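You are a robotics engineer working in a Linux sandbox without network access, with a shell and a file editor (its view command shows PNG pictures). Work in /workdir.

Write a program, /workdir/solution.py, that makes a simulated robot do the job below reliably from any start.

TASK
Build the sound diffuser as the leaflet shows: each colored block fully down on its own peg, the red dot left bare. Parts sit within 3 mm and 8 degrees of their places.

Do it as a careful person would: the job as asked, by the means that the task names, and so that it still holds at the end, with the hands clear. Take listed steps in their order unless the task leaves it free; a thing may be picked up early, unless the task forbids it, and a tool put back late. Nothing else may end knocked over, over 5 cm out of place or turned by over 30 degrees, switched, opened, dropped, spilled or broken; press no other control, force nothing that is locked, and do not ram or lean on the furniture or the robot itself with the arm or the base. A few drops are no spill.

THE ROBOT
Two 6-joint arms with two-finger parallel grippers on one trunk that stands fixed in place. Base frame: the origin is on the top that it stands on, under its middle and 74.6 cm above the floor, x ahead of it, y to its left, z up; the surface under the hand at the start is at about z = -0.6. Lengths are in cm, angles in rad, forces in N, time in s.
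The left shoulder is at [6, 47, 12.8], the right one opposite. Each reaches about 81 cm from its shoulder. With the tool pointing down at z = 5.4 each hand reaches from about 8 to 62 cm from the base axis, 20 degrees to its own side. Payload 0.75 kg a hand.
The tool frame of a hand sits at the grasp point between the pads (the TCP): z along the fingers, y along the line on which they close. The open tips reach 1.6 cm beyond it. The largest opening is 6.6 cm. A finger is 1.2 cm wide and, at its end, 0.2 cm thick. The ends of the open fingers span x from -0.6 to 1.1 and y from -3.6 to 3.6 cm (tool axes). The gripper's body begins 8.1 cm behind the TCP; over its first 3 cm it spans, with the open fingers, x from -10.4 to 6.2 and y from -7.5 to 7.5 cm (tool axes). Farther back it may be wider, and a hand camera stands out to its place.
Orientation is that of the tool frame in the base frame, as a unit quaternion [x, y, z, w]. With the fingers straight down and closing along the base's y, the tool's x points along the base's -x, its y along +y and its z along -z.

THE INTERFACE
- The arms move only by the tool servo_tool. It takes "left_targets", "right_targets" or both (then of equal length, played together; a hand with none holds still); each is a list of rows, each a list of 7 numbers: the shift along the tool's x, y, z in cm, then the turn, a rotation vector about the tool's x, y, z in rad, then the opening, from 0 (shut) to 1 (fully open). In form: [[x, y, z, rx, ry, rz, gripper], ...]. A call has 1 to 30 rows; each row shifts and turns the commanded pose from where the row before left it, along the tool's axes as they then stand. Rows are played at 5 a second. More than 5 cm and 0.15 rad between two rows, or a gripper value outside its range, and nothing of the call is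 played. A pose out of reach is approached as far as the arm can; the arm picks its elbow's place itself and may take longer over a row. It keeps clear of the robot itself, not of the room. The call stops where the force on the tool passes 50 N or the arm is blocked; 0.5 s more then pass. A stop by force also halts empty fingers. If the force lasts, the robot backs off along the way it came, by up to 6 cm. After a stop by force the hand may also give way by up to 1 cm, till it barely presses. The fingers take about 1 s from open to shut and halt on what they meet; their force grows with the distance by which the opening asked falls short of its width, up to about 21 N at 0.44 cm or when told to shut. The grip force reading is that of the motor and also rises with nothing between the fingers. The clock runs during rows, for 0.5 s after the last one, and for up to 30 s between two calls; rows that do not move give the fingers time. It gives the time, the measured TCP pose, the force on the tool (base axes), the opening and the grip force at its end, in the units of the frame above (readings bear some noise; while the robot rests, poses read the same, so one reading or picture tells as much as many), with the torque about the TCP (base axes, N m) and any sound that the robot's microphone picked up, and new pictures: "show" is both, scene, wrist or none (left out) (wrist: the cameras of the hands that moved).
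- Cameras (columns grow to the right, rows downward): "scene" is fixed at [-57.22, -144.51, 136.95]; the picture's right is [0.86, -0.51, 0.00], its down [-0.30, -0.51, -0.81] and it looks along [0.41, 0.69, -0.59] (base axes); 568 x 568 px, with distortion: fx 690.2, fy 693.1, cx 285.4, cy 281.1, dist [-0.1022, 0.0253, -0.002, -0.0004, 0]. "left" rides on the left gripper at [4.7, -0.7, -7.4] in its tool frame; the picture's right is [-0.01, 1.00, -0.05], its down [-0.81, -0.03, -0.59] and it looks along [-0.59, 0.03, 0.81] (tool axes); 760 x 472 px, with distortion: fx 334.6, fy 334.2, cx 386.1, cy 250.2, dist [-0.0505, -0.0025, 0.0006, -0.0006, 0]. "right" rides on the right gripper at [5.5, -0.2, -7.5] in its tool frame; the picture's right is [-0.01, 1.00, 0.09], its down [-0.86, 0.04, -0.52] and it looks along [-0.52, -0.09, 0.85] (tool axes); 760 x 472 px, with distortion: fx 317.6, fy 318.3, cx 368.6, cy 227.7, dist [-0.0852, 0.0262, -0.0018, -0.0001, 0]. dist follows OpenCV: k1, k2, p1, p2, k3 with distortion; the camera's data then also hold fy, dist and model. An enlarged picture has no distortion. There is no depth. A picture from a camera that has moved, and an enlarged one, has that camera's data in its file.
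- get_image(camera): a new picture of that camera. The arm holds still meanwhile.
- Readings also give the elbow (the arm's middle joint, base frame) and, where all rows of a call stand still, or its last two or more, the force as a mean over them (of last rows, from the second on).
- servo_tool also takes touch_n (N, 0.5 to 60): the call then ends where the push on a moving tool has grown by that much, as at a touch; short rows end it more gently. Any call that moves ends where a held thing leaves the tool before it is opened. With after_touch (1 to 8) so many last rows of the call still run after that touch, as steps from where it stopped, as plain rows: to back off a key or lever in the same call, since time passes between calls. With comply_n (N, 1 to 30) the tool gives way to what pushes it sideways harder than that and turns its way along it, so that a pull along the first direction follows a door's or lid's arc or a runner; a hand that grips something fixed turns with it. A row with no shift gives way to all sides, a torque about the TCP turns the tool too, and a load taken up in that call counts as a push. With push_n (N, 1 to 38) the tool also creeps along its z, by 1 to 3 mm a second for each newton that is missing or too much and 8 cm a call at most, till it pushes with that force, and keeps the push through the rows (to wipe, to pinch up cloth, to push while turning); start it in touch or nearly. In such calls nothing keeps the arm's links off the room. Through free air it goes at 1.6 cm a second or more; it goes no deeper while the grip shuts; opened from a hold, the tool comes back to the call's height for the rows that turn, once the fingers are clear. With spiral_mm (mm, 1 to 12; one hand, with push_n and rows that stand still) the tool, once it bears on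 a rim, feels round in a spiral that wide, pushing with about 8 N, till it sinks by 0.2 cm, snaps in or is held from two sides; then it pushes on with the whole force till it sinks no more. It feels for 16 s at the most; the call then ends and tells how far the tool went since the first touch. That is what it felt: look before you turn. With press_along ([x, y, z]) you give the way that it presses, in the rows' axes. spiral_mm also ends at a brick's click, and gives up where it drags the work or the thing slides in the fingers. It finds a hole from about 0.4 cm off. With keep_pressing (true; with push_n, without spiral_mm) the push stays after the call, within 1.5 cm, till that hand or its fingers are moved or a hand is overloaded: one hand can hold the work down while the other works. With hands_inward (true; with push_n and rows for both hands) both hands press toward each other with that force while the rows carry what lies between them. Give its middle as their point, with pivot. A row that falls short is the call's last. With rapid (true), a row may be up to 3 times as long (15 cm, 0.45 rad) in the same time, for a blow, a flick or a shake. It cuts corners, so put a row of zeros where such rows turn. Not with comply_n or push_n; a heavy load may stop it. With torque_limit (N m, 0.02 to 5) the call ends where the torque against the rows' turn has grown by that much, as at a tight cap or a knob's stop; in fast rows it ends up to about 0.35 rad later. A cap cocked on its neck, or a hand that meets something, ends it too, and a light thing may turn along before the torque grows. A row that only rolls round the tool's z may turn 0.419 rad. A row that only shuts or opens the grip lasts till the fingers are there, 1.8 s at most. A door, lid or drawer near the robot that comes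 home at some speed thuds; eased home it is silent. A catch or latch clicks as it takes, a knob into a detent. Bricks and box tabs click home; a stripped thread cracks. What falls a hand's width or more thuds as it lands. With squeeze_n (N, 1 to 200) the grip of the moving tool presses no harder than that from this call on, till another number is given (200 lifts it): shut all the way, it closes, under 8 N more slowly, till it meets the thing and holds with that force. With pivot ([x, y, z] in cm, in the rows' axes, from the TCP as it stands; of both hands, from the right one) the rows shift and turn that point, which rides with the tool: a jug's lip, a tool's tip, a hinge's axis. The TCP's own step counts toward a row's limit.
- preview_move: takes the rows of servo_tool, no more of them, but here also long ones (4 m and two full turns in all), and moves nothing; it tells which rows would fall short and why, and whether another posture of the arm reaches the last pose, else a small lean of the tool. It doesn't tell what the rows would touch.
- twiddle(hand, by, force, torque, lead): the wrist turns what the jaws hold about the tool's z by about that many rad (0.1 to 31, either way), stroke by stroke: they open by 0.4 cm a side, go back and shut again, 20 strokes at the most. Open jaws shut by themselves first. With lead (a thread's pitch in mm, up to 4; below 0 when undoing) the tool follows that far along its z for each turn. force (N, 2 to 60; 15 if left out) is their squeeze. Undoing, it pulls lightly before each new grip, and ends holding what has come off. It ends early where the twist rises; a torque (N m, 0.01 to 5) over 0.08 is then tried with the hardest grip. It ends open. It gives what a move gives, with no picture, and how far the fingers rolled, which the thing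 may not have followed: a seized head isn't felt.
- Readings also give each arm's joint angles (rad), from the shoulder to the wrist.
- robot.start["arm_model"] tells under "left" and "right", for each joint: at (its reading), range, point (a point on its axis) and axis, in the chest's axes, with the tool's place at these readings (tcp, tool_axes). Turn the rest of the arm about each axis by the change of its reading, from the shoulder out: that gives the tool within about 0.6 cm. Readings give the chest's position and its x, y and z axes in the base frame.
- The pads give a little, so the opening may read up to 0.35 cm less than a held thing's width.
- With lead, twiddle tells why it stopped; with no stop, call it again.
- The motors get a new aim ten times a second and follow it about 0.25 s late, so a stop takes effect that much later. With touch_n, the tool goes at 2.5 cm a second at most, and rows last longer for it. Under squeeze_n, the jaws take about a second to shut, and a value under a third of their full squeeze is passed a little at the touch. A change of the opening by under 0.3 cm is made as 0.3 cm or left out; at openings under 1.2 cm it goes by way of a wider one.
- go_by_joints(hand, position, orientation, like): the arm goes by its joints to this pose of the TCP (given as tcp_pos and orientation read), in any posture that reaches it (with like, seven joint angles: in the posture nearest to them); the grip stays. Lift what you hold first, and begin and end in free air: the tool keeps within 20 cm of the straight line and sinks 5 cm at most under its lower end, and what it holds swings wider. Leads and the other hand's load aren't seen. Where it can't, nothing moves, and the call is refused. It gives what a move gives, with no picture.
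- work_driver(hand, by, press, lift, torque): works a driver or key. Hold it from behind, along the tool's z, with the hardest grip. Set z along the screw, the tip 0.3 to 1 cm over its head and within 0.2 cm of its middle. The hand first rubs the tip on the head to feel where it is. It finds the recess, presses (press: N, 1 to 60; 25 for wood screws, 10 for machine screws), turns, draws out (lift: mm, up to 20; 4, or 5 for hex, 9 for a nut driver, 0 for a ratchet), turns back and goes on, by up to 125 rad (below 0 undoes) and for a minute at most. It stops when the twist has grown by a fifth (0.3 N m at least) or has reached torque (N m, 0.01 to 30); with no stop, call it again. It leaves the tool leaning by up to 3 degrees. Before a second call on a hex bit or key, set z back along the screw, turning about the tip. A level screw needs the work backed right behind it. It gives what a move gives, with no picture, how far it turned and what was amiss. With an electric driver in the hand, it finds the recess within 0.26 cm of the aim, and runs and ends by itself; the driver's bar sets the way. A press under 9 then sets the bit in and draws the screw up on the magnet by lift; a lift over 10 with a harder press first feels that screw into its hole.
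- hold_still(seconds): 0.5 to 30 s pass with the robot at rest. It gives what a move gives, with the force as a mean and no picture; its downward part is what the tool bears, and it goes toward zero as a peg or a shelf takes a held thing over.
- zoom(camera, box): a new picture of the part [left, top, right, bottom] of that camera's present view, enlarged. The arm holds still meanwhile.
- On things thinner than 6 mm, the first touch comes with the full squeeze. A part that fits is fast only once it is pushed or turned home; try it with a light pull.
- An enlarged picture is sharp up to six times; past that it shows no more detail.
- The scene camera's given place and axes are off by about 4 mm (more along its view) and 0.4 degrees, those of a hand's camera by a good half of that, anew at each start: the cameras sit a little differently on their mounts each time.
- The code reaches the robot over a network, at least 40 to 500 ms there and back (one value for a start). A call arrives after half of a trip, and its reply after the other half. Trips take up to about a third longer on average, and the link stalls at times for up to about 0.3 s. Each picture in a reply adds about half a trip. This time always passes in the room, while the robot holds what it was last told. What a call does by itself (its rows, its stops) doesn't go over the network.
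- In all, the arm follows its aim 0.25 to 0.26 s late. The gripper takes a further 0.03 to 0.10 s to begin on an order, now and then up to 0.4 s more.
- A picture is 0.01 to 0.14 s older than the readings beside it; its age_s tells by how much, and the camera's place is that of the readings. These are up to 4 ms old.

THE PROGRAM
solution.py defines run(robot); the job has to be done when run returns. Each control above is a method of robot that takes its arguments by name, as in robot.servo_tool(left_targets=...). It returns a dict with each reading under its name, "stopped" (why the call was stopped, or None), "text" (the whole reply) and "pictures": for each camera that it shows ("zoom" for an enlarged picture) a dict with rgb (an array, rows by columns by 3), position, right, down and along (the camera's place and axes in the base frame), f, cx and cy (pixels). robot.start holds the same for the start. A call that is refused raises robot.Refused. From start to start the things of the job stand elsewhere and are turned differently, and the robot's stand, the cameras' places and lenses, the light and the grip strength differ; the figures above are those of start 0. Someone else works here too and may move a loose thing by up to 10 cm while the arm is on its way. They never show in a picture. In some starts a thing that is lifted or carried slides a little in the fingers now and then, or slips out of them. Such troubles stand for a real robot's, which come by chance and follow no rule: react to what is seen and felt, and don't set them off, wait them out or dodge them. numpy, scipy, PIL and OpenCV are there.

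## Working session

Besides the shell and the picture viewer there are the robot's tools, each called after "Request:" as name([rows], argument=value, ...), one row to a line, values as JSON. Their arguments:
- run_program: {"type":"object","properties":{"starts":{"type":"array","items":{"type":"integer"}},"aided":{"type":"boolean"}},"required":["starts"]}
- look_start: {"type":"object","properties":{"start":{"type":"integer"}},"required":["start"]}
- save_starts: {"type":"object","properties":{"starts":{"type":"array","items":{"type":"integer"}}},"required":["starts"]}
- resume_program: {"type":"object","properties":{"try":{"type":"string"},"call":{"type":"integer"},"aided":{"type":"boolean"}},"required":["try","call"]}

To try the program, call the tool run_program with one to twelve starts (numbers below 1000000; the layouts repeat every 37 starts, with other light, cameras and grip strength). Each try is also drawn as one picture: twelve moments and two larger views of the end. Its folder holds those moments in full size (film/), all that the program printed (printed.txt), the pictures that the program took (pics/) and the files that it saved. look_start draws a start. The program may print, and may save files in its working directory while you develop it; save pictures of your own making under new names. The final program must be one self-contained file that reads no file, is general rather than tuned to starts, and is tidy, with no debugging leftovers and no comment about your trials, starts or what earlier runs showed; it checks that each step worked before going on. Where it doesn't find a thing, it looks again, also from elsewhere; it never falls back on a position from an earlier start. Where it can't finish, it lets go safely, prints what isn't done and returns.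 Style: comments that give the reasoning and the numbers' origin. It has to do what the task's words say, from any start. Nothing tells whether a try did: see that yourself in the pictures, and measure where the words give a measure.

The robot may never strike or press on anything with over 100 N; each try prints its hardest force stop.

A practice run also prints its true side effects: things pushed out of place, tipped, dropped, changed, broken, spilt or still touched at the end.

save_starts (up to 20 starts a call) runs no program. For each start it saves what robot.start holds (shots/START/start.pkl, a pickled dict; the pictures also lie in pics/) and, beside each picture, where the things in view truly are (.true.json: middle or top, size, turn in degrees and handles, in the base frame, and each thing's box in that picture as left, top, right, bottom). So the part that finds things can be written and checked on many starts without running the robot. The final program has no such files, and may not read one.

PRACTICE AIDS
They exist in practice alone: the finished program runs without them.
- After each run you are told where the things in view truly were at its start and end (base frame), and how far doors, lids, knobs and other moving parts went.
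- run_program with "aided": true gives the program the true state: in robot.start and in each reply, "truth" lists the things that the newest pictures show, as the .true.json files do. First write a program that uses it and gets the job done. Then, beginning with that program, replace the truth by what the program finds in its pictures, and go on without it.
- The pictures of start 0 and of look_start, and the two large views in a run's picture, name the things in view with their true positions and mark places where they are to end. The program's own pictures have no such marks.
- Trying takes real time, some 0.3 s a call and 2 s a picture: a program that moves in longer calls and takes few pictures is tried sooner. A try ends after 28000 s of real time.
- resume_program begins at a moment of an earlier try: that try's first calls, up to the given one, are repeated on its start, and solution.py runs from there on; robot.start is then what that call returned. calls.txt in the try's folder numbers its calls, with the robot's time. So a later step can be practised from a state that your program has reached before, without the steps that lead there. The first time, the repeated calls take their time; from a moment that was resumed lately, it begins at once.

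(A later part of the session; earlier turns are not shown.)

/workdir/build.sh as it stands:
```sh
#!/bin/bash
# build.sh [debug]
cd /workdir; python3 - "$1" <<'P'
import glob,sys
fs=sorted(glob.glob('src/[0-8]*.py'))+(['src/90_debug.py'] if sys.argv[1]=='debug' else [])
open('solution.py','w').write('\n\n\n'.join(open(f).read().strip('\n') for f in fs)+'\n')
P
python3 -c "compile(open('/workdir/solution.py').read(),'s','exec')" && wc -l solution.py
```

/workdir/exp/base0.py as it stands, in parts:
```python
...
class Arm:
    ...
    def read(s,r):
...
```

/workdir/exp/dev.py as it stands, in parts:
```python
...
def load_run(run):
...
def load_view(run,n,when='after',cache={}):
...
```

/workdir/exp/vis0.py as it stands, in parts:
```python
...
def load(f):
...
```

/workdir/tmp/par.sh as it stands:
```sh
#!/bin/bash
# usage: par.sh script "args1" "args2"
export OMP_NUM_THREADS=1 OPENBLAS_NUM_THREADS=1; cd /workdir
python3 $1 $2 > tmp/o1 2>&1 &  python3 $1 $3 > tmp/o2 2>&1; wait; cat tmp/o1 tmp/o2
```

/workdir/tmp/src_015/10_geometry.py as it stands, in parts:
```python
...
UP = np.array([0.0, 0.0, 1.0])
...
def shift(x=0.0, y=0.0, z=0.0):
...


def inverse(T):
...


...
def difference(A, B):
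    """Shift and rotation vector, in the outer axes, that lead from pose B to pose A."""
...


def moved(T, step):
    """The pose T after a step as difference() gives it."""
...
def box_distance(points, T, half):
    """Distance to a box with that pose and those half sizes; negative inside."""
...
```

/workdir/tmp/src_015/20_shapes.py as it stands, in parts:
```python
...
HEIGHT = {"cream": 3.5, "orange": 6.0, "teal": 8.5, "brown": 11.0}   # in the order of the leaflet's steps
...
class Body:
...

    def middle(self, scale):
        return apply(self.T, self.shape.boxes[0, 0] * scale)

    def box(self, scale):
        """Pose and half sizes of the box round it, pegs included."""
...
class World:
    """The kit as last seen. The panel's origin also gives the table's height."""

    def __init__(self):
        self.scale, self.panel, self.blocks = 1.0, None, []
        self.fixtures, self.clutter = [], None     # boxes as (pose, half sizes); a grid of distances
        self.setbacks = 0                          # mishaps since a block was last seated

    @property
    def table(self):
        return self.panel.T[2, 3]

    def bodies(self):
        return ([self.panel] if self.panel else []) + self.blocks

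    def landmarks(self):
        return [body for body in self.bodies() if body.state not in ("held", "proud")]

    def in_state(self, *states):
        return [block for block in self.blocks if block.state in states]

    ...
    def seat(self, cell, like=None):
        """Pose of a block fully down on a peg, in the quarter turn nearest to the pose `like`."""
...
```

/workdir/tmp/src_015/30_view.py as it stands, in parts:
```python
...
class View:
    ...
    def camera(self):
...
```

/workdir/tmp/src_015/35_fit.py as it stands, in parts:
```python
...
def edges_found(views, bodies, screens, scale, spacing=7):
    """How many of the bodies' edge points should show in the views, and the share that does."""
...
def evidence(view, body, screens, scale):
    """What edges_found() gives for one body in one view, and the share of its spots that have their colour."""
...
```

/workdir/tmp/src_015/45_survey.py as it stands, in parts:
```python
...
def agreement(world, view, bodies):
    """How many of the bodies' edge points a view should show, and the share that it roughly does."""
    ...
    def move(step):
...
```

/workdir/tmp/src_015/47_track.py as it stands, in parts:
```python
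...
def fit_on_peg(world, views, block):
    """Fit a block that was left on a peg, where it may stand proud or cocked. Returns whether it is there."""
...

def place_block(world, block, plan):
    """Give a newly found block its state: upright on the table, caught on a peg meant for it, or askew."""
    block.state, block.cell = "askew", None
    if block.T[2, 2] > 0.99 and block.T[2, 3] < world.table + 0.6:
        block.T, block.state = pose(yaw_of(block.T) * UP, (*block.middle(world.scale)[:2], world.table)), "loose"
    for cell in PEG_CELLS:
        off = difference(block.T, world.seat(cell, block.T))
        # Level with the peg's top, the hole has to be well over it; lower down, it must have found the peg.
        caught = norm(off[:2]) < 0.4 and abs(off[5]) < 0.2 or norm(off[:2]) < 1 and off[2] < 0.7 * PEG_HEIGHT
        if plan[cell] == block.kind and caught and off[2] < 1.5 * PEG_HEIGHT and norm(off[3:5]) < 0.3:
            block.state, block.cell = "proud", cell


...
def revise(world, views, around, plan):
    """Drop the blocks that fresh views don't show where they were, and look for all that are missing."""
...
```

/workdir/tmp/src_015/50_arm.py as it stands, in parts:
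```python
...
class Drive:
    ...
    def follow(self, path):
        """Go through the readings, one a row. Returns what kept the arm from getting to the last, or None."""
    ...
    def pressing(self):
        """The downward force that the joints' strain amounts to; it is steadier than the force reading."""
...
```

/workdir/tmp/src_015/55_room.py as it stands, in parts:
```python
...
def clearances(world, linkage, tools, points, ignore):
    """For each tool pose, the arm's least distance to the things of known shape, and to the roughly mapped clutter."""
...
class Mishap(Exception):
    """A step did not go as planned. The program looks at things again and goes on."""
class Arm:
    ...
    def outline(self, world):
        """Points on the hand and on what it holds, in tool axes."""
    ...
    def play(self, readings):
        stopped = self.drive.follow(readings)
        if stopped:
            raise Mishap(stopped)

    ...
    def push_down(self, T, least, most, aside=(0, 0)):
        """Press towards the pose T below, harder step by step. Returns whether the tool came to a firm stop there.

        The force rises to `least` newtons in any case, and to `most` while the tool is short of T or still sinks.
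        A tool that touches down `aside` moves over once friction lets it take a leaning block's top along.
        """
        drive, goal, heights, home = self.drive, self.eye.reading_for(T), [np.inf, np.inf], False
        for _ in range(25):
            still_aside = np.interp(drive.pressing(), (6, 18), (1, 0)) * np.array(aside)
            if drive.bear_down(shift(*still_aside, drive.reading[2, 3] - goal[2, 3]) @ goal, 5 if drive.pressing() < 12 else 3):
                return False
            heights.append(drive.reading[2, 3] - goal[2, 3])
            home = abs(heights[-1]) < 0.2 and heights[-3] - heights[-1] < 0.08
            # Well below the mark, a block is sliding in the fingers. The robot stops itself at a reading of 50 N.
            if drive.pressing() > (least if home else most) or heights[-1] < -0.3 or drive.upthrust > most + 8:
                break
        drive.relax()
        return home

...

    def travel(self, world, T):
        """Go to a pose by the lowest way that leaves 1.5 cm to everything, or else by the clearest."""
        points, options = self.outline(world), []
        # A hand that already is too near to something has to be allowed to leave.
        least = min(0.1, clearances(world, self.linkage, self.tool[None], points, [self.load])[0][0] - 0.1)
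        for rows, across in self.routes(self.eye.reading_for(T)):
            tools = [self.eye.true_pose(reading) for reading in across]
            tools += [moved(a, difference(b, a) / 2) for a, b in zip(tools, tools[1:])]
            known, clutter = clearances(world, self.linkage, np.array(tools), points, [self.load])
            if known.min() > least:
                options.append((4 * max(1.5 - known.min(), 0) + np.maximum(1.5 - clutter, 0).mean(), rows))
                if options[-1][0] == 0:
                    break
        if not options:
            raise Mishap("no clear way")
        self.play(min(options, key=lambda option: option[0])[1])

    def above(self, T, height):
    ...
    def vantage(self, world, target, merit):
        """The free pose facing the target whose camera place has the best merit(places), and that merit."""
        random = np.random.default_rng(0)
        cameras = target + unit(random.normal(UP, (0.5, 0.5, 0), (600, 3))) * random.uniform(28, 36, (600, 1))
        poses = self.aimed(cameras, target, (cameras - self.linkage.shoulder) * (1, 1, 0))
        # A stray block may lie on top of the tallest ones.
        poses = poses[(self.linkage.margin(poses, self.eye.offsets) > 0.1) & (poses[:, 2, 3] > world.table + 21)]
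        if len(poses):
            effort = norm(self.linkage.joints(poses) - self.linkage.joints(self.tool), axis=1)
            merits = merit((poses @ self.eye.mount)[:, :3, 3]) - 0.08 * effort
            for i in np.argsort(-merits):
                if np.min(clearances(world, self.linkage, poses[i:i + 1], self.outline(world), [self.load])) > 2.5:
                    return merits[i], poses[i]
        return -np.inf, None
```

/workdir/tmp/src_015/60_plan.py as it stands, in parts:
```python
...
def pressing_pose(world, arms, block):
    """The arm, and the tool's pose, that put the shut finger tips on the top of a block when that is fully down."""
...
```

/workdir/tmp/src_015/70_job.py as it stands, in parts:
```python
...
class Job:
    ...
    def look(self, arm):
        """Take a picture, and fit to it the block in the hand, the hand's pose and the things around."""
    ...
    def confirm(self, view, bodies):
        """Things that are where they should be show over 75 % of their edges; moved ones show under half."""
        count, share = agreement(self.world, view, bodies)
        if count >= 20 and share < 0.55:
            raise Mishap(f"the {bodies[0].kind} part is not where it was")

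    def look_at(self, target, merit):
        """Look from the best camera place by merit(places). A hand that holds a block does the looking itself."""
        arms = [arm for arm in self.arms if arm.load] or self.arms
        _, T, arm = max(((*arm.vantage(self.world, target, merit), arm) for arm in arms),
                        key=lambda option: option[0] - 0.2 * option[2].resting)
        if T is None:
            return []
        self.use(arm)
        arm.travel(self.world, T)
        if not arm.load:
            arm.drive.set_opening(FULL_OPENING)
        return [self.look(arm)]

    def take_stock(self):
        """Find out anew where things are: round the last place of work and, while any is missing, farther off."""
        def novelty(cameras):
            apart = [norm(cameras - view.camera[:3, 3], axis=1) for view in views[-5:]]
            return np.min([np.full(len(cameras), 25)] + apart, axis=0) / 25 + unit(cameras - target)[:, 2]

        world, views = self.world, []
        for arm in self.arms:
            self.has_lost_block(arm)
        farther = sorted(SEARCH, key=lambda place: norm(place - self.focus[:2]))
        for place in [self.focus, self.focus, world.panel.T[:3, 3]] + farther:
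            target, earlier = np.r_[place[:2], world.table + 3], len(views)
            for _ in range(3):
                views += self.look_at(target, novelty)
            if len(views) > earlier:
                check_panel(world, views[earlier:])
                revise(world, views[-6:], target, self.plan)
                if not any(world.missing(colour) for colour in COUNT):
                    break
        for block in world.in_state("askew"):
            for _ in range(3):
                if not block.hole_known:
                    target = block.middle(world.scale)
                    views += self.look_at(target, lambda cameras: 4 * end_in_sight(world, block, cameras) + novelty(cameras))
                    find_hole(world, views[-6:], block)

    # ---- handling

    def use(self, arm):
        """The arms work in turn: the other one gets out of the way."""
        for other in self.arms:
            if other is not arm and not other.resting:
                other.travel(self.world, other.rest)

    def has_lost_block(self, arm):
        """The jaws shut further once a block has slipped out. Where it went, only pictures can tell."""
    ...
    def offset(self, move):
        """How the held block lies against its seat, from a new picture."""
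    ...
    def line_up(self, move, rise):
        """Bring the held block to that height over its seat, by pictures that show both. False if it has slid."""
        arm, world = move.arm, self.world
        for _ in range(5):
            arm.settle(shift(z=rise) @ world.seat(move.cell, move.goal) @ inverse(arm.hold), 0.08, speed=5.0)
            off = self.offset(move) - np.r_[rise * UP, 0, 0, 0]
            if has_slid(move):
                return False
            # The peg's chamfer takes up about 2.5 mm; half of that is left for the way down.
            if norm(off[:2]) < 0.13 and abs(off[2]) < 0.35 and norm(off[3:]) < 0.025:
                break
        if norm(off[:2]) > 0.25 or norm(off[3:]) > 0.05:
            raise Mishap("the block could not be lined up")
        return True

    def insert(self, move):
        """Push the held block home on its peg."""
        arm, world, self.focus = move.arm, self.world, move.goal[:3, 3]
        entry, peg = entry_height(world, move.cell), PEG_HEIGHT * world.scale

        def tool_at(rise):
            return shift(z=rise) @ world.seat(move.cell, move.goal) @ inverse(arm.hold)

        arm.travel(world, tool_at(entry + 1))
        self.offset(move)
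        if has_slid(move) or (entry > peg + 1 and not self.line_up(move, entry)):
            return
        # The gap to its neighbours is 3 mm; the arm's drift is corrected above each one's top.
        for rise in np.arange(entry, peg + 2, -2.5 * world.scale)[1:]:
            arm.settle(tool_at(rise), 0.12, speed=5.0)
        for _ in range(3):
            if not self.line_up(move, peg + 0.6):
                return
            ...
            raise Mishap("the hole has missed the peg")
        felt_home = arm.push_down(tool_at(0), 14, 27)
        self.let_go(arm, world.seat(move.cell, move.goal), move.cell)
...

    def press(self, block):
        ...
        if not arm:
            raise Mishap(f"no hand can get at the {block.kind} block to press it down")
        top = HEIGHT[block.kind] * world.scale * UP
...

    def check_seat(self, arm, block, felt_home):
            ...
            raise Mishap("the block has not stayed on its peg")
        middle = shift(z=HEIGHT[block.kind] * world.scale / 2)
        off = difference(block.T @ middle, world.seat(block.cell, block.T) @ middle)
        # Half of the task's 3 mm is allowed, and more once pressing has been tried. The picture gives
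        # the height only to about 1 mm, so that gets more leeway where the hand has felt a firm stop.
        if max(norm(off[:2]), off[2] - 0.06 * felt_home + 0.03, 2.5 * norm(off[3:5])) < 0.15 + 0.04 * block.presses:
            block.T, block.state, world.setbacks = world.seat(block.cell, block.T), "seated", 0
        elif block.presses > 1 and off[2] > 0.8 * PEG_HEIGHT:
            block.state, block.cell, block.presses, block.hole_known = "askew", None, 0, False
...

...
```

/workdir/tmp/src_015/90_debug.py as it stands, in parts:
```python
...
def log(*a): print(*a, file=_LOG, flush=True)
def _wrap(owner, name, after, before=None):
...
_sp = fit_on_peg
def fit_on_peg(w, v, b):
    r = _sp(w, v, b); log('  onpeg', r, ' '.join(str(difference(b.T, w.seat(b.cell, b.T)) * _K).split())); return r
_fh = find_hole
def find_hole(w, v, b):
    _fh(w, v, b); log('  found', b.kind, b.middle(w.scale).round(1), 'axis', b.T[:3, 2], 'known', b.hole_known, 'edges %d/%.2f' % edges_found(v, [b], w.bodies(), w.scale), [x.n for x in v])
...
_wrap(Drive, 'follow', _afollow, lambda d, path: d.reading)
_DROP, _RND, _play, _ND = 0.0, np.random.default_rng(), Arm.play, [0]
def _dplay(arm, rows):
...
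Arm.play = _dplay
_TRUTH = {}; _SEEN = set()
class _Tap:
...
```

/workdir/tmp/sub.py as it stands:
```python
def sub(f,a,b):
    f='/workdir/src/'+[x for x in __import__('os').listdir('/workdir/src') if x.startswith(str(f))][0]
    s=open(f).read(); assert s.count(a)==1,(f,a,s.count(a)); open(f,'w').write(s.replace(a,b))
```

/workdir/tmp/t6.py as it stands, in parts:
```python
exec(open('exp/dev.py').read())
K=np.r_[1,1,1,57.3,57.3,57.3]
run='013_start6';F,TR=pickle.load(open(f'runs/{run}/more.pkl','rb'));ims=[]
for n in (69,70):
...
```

```bash
cd /workdir && cat > tmp/chk.py <<'E'
"""end errors from the logged truth of aided runs"""
import sys,pickle,numpy as np
H={"cream":3.5,"orange":6.0,"teal":8.5,"brown":11.0}
def judge(name,p,yaw,B,s=None):
    P=np.array([b[1] for b in B]);best=None
    for s_ in ([s] if s else np.arange(.9,1.1,.002)):
        for dy in (-.4,-.2,0,.2,.4):
            a=np.radians(yaw+dy);R=np.array([[np.cos(a),-np.sin(a)],[np.sin(a),np.cos(a)]]);L=(P[:,:2]-p[:2])@R
            c=np.round(L/(4.3*s_)+1.5);e=np.c_[L-(c-1.5)*4.3*s_,P[:,2]-p[2]-np.array([(0.45+H[b[0]]/2)*s_ for b in B])]
            k=np.minimum(np.linalg.norm(e,axis=1),.4).sum()
            if best is None or k<best[0]: best=(k,c,e,s_)
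    _,c,e,s=best;n=np.linalg.norm(e,axis=1);d={tuple(int(x) for x in k):b[0][0].upper() for k,b in zip(c,B)}
    chart=''.join(d.get((i,j),'.') for i in range(4) for j in range(4));i=n.argmax()
    print(name,len(B),chart,'OK' if chart=='CBOTTOBCOTCB.CTO' and n.max()<.3 else 'CHECK','worst %.2f %s%s'%(n.max(),B[i][0],c[i].astype(int)),'maxz %.2f'%e[:,2].max(),'tilt',sorted(b[2] for b in B)[-3:],'top3',np.sort(n)[-3:].round(2))
if __name__=='__main__':
  for run in sys.argv[1:]:
    F,TR=pickle.load(open(f'{run}/more.pkl','rb'));T=max([TR[k] for k in sorted(TR)[-3:]][::-1],key=lambda t:sum('block' in x['name'] for x in t))
    p=[x for x in T if 'diffuser' in x['name']][0]
    judge(run[5:],np.array(p['centre']),p['yaw'],[(x['name'].split()[0],x['centre'],x['tilt']) for x in T if x['name'].split()[0] in H and 'block' in x['name']],p['size'][0]/19.8)
E
python3 tmp/chk.py runs/015_*; for s in 4 18; do grep -v '^v[0-9]' runs/015_start$s/trace.txt | grep -v "push\|>>" | cut -c1-150; done
```

```text
015_start1 15 CBOTTOBCOTCB.CTO OK worst 0.19 brown[2 3] maxz 0.06 tilt [2, 2, 2] top3 [0.12 0.17 0.19]
015_start18 15 CBOTTOBCOTCB.CTO OK worst 0.22 brown[2 3] maxz 0.10 tilt [2, 2, 2] top3 [0.16 0.17 0.22]
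015_start4 15 CBOTTOBCOTCB.CTO OK worst 0.21 teal[3 2] maxz 0.03 tilt [1, 2, 2] top3 [0.14 0.18 0.21]
015_start6 15 CBOTTOBCOTCB.CTO OK worst 0.19 brown[2 3] maxz 0.03 tilt [0, 1, 1] top3 [0.11 0.13 0.19]
WORLD s 1.003 pl[35.8  7.6  0.1] cl[16.5 26.1  0.8] cl[ 30.8 -21.1   0.8] cl[23.3 -7.7  0.8] cl[13.5 10.7  0.8] ol[ 32.6 -11.    2. ] ol[ 36.7 -24.4  
MOVE left cream loose [13.5 10.7 -1. ] -> (3, 1) [34.9  0.9  1.1] lean 10 cost 0.6 w 6.59
  onpeg True [-0.04 0.01 0.03 -0.31 0.06 0.09]
MOVE left cream loose [23.3 -7.7 -1. ] -> (2, 2) [38.3  6.1  1.1] lean 0 cost 0.6 w 5.30
  onpeg True [-0.03 0.02 0.05 -0.18 0.39 0. ]
MOVE right cream loose [ 30.8 -21.1  -1. ] -> (0, 0) [28.2 13.   1.1] lean 40 cost 3.4 w 6.59
  onpeg True [-0.03 -0.05 -0.03 -0.03 -0.1 -0.04]
MOVE left cream loose [16.6 26.1 -1. ] -> (1, 3) [41.6 11.   1.1] lean 20 cost 4.1 w 5.30
  onpeg True [-0.05 0.01 0. 0.14 -0.02 -0.06]
MOVE right orange loose [ 32.6 -11.   -1. ] -> (1, 1) [33.1  9.5  1.1] lean 20 cost 0.1 w 5.30
  onpeg True [-0.02 -0.08 0.06 0.63 0.1 0.01]
MOVE left orange loose [42.8 31.7 -1. ] -> (0, 2) [36.4 14.5  1.1] lean 20 cost 1.7 w 5.30
  onpeg True [-0.04 0.07 0.05 -1.69 -0.21 0.12]
PRESS orange (0, 2)
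  onpeg True [-0.01 0.02 0.02 0.57 0.26 -0. ]
MOVE right orange loose [ 36.7 -24.5  -1. ] -> (2, 0) [29.6  4.4  1.1] lean -10 cost 2.4 w 5.30
  onpeg True [-0.04 -0.04 0.09 0.25 -0.67 -0.1 ]
MOVE left orange loose [17.4 33.1 -1. ] -> (3, 3) [43.2  2.7  1.1] lean 30 cost 2.8 w 6.59
  onpeg True [-0.03 0.01 0.08 -0.05 -0.91 0.17]
MOVE right teal loose [ 38.3 -17.   -1. ] -> (3, 2) [38.9  1.8  1.1] lean 20 cost 0.1 w 5.30
  onpeg True [-0.01 0.02 0.06 0.7 -1.6 0.08]
MOVE left teal loose [27.4 23.2 -1. ] -> (0, 3) [40.5 15.3  1.1] lean 20 cost 0.2 w 5.30
  onpeg True [ 0.03 0.03 0.04 0.23 -2.26 -0.23]
MOVE right teal loose [40.9 -9.  -1. ] -> (1, 0) [28.7  8.6  1.1] lean 20 cost 1.0 w 5.32
  onpeg True [-0.05 -0.1 0.07 1.25 0.83 -0.18]
PRESS teal (1, 0)
  onpeg True [ 0.01 0.02 0.03 1.3 0.19 -0.13]
MOVE left teal loose [36.2 31.7 -1. ] -> (2, 1) [33.7  5.1  1.1] lean 10 cost 1.3 w 6.55
  onpeg True [-0.1 0.16 0.14 -1.27 0.4 0.14]
PRESS teal (2, 1)
  onpeg True [ 0.03 0.16 0.02 0.53 0.16 -0.2 ]
MOVE left brown loose [36.6 22.2 -1. ] -> (1, 2) [37.1 10.2  1.1] lean 10 cost 0.0 w 6.55
  onpeg True [ 0.01 0.03 -0.05 -0.15 0.32 0.02]
MOVE right brown loose [ 45.9 -20.2  -1. ] -> (2, 3) [42.2  6.9  1.1] lean 50 cost 5.9 w 5.32
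  onpeg True [ 0.04 -0.07 -0.01 0.83 0.91 -0.36]
PRESS brown (2, 3)
  onpeg True [ 0.05 -0. -0.02 -0.11 0.24 -0.33]
MOVE right brown loose [ 56.7 -22.9  -1. ] -> None [18.  0. -1.] lean 10 cost 0.0 w 5.34
MOVE left brown loose [18.  0. -1.] -> (0, 1) [32.  13.6  1.1] lean 10 cost 0.0 w 6.59
  onpeg True [ 0.01 0.01 -0.01 -0.51 -1.12 -0.02]
STOCK [31.99 13.59  1.13]
WORLD s 1.003 pl[35.4  7.7  0.1] missing [0, 0, 0, 0]
WORLD s 0.925 pl[38.7  4.6  0.6] cl[25.7 -9.5  1.3] cl[23.5 13.3  1.3] cl[ 23.9 -24.2   1.3] cl[ 4.7 13.6  1.3] ol[22.8  7.   2.4] ol[22.3 -2.5  2.4] 
MOVE right cream loose [25.7 -9.5 -0.4] -> (3, 1) [36.2 -1.2  1.6] lean 0 cost 1.1 w 6.59
  onpeg True [-0.01 0.04 0.26 6.5 -1.26 0.13]
PRESS cream (3, 1)
  onpeg True [ 0.09 -0.06 0.12 0.39 0.47 -0.3 ]
MOVE left cream loose [23.5 13.3 -0.4] -> (2, 2) [40.5  2.5  1.6] lean 10 cost 1.5 w 6.59
  onpeg True [-0.01 0.01 0.09 0.26 -0.1 0.18]
MOVE right cream loose [ 23.9 -24.2  -0.4] -> (0, 0) [33.2 11.   1.6] lean 20 cost 1.7 w 4.99
  onpeg True [-0.17 -0.09 1.18 3.04 0.98 -0.42]
PRESS cream (0, 0)
  onpeg True [0.01 0.03 0.04 0.04 0.14 0.39]
MOVE left cream loose [ 4.7 13.6 -0.4] -> (1, 3) [44.8  6.1  1.6] lean -10 cost 4.2 w 6.59
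  onpeg True [ 0.01 0.03 0.02 -0.25 -1.13 -0.09]
MOVE left orange loose [22.9  7.  -0.4] -> (0, 2) [41.1 10.4  1.6] lean 10 cost 0.0 w 4.99
  onpeg True [ 0.05 0.07 0.23 -0.55 -5.72 -0.07]
PRESS orange (0, 2)
  onpeg True [ 0.05 0.03 0.04 0.18 -0.37 -0.12]
MOVE left orange loose [22.3 -2.5 -0.4] -> (1, 1) [36.8  6.8  1.6] lean 10 cost 0.0 w 6.59
  onpeg True [-0. 0.02 0.03 0.14 0.01 0.22]
MOVE right orange loose [ 46.3 -10.4  -0.4] -> (2, 0) [32.6  3.1  1.6] lean 20 cost 0.1 w 5.02
  !! take the orange part is not where it was
STOCK [ 46.29 -10.39   2.41]
  found orange [ 49.7 -14.5   2.4] axis [-0.  0.  1.] known True edges 99/0.89 [69, 70, 71]
WORLD s 0.925 pl[38.7  4.6  0.6] ol[ 32.2 -19.6   2.4] tl[ 40.2 -10.4   3.6] tl[33.7 21.4  3.6] tl[ 54.1 -23.5   3.6] tl[42.6 29.7  3.6] bl[41.7 22.4 
MOVE right orange loose [ 49.7 -14.5  -0.4] -> (2, 0) [32.6  3.1  1.6] lean 10 cost 0.0 w 6.59
  onpeg True [-0.02 0.04 0.17 6.1 -0.65 0.17]
PRESS orange (2, 0)
  onpeg True [-0.01 0.01 0.01 0.06 -0.09 -0.07]
MOVE right orange loose [ 32.2 -19.7  -0.4] -> (3, 3) [44.1 -1.8  1.6] lean 30 cost 0.5 w 4.99
  onpeg True [-0.03 0.04 0.21 1.02 -3.87 -0.01]
PRESS orange (3, 3)
  onpeg True [ 0.03 -0. 0.05 0.05 0.28 0.05]
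MOVE right teal loose [ 40.2 -10.5  -0.4] -> (3, 2) [40.1 -1.5  1.6] lean 10 cost 0.0 w 6.59
  onpeg True [-0. -0.04 0.07 -0.27 -1.97 0.21]
MOVE left teal loose [33.7 21.4 -0.4] -> (0, 3) [45.1 10.   1.6] lean 30 cost 0.3 w 6.59
  onpeg True [-0.02 -0.05 0.07 -1.05 -2.12 0.43]
PRESS teal (0, 3)
  onpeg True [ 0.06 -0.01 -0.01 0.58 -0.41 -0.23]
MOVE right teal loose [ 54.1 -23.6  -0.4] -> (1, 0) [32.8  7.1  1.6] lean 20 cost 1.7 w 4.99
  onpeg True [-0.05 0.01 0.11 3.31 0.05 -0.3 ]
PRESS teal (1, 0)
  onpeg True [ 0.06 0.16 -0.03 1.07 -0.38 -0.26]
MOVE left teal loose [42.5 29.6 -0.4] -> (2, 1) [36.5  2.7  1.6] lean 0 cost 1.9 w 6.59
  onpeg True [-0.04 0.05 0.49 -0.67 -0.1 -0.26]
PRESS teal (2, 1)
  onpeg True [ 0.04 -0.15 0.12 -2.14 -0.21 0.14]
MOVE left brown loose [41.7 22.4 -0.4] -> (0, 1) [37.1 10.7  1.6] lean 10 cost 0.0 w 6.59
  onpeg True [-0.03 0.02 0.04 0.05 0.19 0.05]
MOVE left brown loose [34.9 36.8 -0.4] -> (2, 3) [44.4  2.2  1.6] lean 30 cost 0.5 w 4.99
  onpeg True [ 0.11 -0.01 0.07 -0.37 -2.22 -0. ]
MOVE right brown loose [ 65.1 -12.6  -0.4] -> None [20.   0.  -0.4] lean 40 cost 2.6 w 4.99
MOVE left brown loose [20.   0.  -0.4] -> (1, 2) [40.8  6.4  1.6] lean 10 cost 1.5 w 4.99
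  onpeg True [ 0.09 0.02 0.01 -0.15 -1.78 -0.58]
STOCK [40.79  6.41  1.58]
WORLD s 0.925 pl[38.6  4.6  0.6] missing [0, 0, 0, 0]
```

```bash
cd /workdir && python3 - <<'E'
exec(open('tmp/sub.py').read())
sub(55,'''    def travel(self, world, T):
        """Go to a pose by the lowest way that leaves 1.5 cm to everything, or else by the clearest."""
''','''    def way_to(self, world, T):
        """The lowest way to a pose that leaves 1.5 cm to everything, or else the clearest, or None."""
''')
sub(55,'''        if not options:
            raise Mishap("no clear way")
        self.play(min(options, key=lambda option: option[0])[1])
''','''        return min(options, key=lambda option: option[0])[1] if options else None

    def travel(self, world, T):
        rows = self.way_to(world, T)
        if rows is None and not self.resting:      # from its resting place the arm has the most ways open
            self.play(self.way_to(world, self.rest))
            rows = self.way_to(world, T)
        self.play(rows)
''')
sub(55,'''        stopped = self.drive.follow(readings)
        if stopped:''','''        stopped = self.drive.follow(readings) if readings else "no clear way"
        if stopped:''')
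sub(55,'''            for i in np.argsort(-merits):
                if np.min(clearances(world, self.linkage, poses[i:i + 1], self.outline(world), [self.load])) > 2.5:
                    return merits[i], poses[i]
''','''            clear = (i for i in np.argsort(-merits)
                     if np.min(clearances(world, self.linkage, poses[i:i + 1], self.outline(world), [self.load])) > 2.5)
            for i in itertools.islice(clear, 12):
                if self.way_to(world, poses[i]):
                    return merits[i], poses[i]
''')
sub(55,'''[np.inf, np.inf], False''','''[np.inf], False''')
sub(55,'''abs(heights[-1]) < 0.2 and heights[-3] - heights[-1] < 0.08''','''abs(heights[-1]) < 0.15 and heights[-2] - heights[-1] < 0.05''')
sub(55,'''            # Well below the mark, a block is sliding in the fingers. The robot stops itself at a reading of 50 N.
            if drive.pressing() > (least if home else most) or heights[-1] < -0.3 or drive.upthrust > most + 8:
''','''            sliding = self.load and heights[-1] < -0.13
            # The robot stops itself at a reading of 50 N.
            if drive.pressing() > (least if home else most) or sliding or drive.upthrust > most + 8:
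''')
sub(70,'arm.push_down(tool_at(0), 14, 27)','arm.push_down(tool_at(0), 10, 24)')
sub(70,'''        middle = shift(z=HEIGHT[block.kind] * world.scale / 2)
        off = difference(block.T @ middle, world.seat(block.cell, block.T) @ middle)
        # Half of the task's 3 mm is allowed, and more once pressing has been tried. The picture gives
        # the height only to about 1 mm, so that gets more leeway where the hand has felt a firm stop.
        if max(norm(off[:2]), off[2] - 0.06 * felt_home + 0.03, 2.5 * norm(off[3:5])) < 0.15 + 0.04 * block.presses:
''','''        aside, high = seating_error(world, block)
        # Of the task's 3 mm, under half is allowed, and more once pressing has been tried. The picture gives
        # the height only to about 1 mm, so that gets more leeway where the hand has felt a firm stop.
        if max(aside, high - 0.05 * felt_home) < 0.12 + 0.045 * block.presses:
''')
sub(70,'block.presses > 1 and off[2] > 0.8','block.presses > 1 and high > 0.8')
sub(47,'''def place_block(''','''def seating_error(world, block):
    """How far the middle of a block on a peg lies beside and above its place. A lean counts even if a shift cancels it."""
    half = HEIGHT[block.kind] * world.scale / 2
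    off = difference(block.T @ shift(z=half), world.seat(block.cell, block.T) @ shift(z=half))
    return max(norm(off[:2]), norm(off[3:5]) * max(half, 3)), off[2]


def place_block(''')
E
cat > tmp/t7.py <<'E'
exec(open('exp/dev.py').read())
K=np.r_[1,1,1,57.3,57.3,57.3]
for run in sys.argv[1:]:
    R,_=load_run(run);N=len(R);V=[load_view(run,n) for n in range(N-3,N)];w=V[-1][0];V=[v for _,v in V]
    F,TR=pickle.load(open(f'runs/{run}/more.pkl','rb'));out=[]
    for b in w.blocks:
        T=b.T;r=fit_on_peg(w,V,b);tr=min([x for x in TR[N-1] if b.kind in x['name']],key=lambda x:norm(x['centre']-b.middle(w.scale)))
        out.append('%s%d%d %.2f/%.2f t%.1f/%d e%d/%.2f'%(b.kind[0],*b.cell,*seating_error(w,b),57.3*norm(b.T[:2,2]),tr['tilt'],*edges_found(V,[b],w.bodies(),w.scale)));b.T=T
    print(run,' | '.join(out))
    bad=[]
    for n in range(17,N):
        w,v=load_view(run,n)
        for b in w.in_state('loose'):
            c,s=agreement(w,v,[b])
            if c>=15 and s<0.45: bad.append('v%d %s %d/%.2f/%.2f d%.0f'%(n,b.kind[0],c,s,evidence(v,b,w.bodies(),w.scale)[2],norm(b.T[:3,3]-v.camera[:3,3])))
    print('  ',bad)
E
tmp/par.sh tmp/t7.py "015_start1 015_start4" "015_start6 015_start18"
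```

```text
015_start1 c13 0.02/-0.04 t0.1/1 e18/0.89 | c22 0.00/0.02 t0.0/0 e25/1.00 | c00 0.02/-0.09 t0.3/0 e54/0.87 | c31 0.03/0.03 t0.5/0 e58/0.93 | o11 0.01/-0.00 t0.2/0 e42/0.90 | o20 0.09/0.06 t1.3/2 e77/0.94 | o33 0.03/-0.02 t0.3/0 e39/0.92 | t03 0.05/-0.04 t0.7/0 e74/0.96 | t21 0.02/0.02 t0.3/0 e82/0.91 | t10 0.03/-0.01 t0.4/0 e108/0.93 | t32 0.02/0.02 t0.3/0 e84/0.95 | b12 0.07/0.02 t0.8/0 e99/0.93 | b01 0.15/0.02 t1.3/2 e109/0.92 | b23 0.20/0.05 t2.3/2 e81/0.93 | o02 0.04/0.03 t0.7/0 e44/0.93
   []
015_start4 c13 0.05/-0.02 t0.6/1 e27/0.89 | c00 0.06/-0.00 t0.3/0 e72/0.96 | c22 0.05/-0.02 t0.1/0 e12/0.75 | c31 0.16/0.05 t3.0/0 e15/0.67 | o11 0.04/0.03 t0.6/0 e57/0.93 | o20 0.06/0.05 t1.1/1 e65/0.98 | o33 0.04/0.05 t0.4/1 e10/0.90 | o02 0.04/0.01 t0.6/1 e63/0.95 | t10 0.10/0.03 t1.3/1 e118/0.92 | t03 0.13/0.03 t1.7/2 e113/0.93 | t32 0.05/0.12 t0.6/2 e19/0.89 | t21 0.05/-0.02 t0.3/0 e66/0.89 | b23 0.07/-0.02 t0.2/0 e49/0.98 | b12 0.05/-0.01 t0.5/0 e120/0.87 | b01 0.09/0.04 t0.7/1 e146/0.88
   ['v98 b 18/0.44/0.50 d44']
015_start6 c22 0.06/-0.04 t0.1/0 e32/1.00 | c31 0.10/-0.09 t0.7/0 e31/0.94 | c00 0.04/0.10 t0.2/0 e48/0.85 | c13 0.06/0.01 t0.6/0 e44/0.93 | o02 0.04/0.05 t0.2/0 e71/0.96 | o11 0.06/0.06 t1.1/0 e54/0.80 | o20 0.08/0.04 t0.3/0 e40/0.90 | o33 0.09/0.00 t0.3/1 e45/0.91 | t03 0.07/0.03 t0.2/0 e118/0.95 | t10 0.03/0.06 t0.4/0 e77/0.91 | t21 0.07/0.03 t0.2/0 e92/0.93 | t32 0.04/-0.00 t0.2/0 e65/0.98 | b23 0.15/0.05 t1.2/1 e121/0.94 | b01 0.05/0.05 t0.0/0 e148/0.87 | b12 0.06/0.03 t0.7/0 e107/0.89
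   []
015_start18 c31 0.08/0.15 t0.8/2 e48/0.85 | c22 0.00/0.19 t0.0/0 e17/0.94 | c00 0.02/0.01 t0.3/0 e41/0.93 | c13 0.02/-0.06 t0.2/0 e26/0.96 | o02 0.04/0.01 t0.4/0 e48/0.98 | o11 0.01/0.07 t0.2/0 e26/0.96 | o33 0.05/-0.02 t0.2/0 e52/0.90 | t32 0.09/0.03 t1.3/2 e70/0.96 | t03 0.06/0.02 t0.9/1 e86/0.99 | t10 0.03/0.03 t0.5/0 e67/0.93 | t21 0.16/0.05 t0.7/1 e65/0.91 | b01 0.04/0.02 t0.5/0 e103/0.87 | b12 0.11/0.03 t0.9/2 e81/0.94 | b23 0.13/0.01 t1.4/2 e108/0.94 | o20 0.04/0.07 t0.7/1 e53/0.87
   ['v68 o 59/0.10/0.00 d16', 'v69 o 30/0.00/0.00 d32', 'v70 o 25/0.00/0.23 d38', 'v71 o 37/0.14/0.25 d36', 'v117 b 15/0.13/0.25 d57']
```

```bash
cd /workdir && python3 - <<'E'
exec(open('tmp/sub.py').read())
sub(70,'''        count, share = agreement(self.world, view, bodies)
        if count >= 20 and share < 0.55:
            raise Mishap(f"the {bodies[0].kind} part is not where it was")
''','''        # Any other block that has clearly gone from its place may now stand in the way.
        others = [([block], 0.2) for block in self.world.in_state("loose") if not self.world.setbacks]
        for group, least in [(bodies, 0.55)] + others:
            count, share = agreement(self.world, view, group)
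            if count > 20 and share < least:
                self.focus = group[0].T[:3, 3]
                raise Mishap(f"{group[0].name} is not where it was")
''')
sub(20,'''    def middle(self, scale):''','''    @property
    def name(self):
        return f"the {self.kind} block" if self.kind in HEIGHT else f"the {self.kind}"

    def middle(self, scale):''')
sub(70,'''no hand can get at the {block.kind} block to press''','''no hand can get at {block.name} to press''')
sub(70,'''            off = self.offset(move)
            # Once the peg''','''            self.look(arm)
            off = difference(move.block.T, world.seat(move.cell, move.goal))
            # Once the peg''')
sub(70,'''                revise(world, views[-6:], target, self.plan)
''','''                revise(world, views[-6:], target, self.plan)
                self.recheck_seats(views[earlier:])
''')
sub(70,'''    # ---- handling
''','''    def recheck_seats(self, views):
        """Later work may have tilted a block on its peg. One that shows well enough and can be got at is pressed again."""
        world = self.world
        for block in world.in_state("seated"):
            before = block.T
            fit_on_peg(world, views, block)
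            (count, share), (aside, high) = edges_found(views, [block], world.bodies(), world.scale), seating_error(world, block)
            wrong = count > 35 and share > 0.8 and max(aside, high - 0.05) > leeway(block) + 0.04
            if wrong and pressing_pose(world, self.arms, block)[0]:
                block.state = "proud"
            else:
                block.T = before

    # ---- handling
''')
sub(70,'''        # Of the task's 3 mm, under half is allowed, and more once pressing has been tried. The picture gives
        # the height only to about 1 mm, so that gets more leeway where the hand has felt a firm stop.
        if max(aside, high - 0.05 * felt_home) < 0.12 + 0.045 * block.presses:
''','''        # The picture gives the height only to about 1 mm, so a firm stop that the hand has felt counts as well.
        if max(aside, high - 0.05 * felt_home) < leeway(block):
''')
sub(47,'''def place_block(''','''def leeway(block):
    """The seating error that is let pass: under half of the task's 3 mm, and more once pressing has been tried."""
    return 0.12 + 0.045 * block.presses


def place_block(''')
sub(90,'''    r = _sp(w, v, b); log(''','''    r = _sp(w, v, b)
    if len(v) > 1: return r
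    log(''')
sub(90,"_DROP, _RND, _play, _ND = 0.0,","_SHOVE = 0.08\n_DROP, _RND, _play, _ND = 0.45,")
sub(90,'''_TRUTH = {};''','''def _shove(job, m):
    w = job.world
    if _RND.random() < _SHOVE:
        a, r = _RND.uniform(0, 6.28), _RND.uniform(2, 8); P = w.panel.T
        D = moved(P, np.array([r * np.cos(a), r * np.sin(a), 0, 0, 0, _RND.normal(0, 0.15)])) @ inverse(P)
        if min([box_distance(b.T[:3, 3] + UP, D @ w.panel.box(w.scale)[0], w.panel.box(w.scale)[1]) for b in w.in_state('loose', 'askew')], default=9) > 2.5 and m.block.kind in ('cream', 'orange'):
            for b in [w.panel] + w.in_state('seated'): b.T = D @ b.T
            log('TESTSHOVE', difference(w.panel.T, P) * _K)
_wrap(Job, 'insert', None, _shove)
_TRUTH = {};''')
E
./build.sh debug
```

```text
2300 solution.py
```

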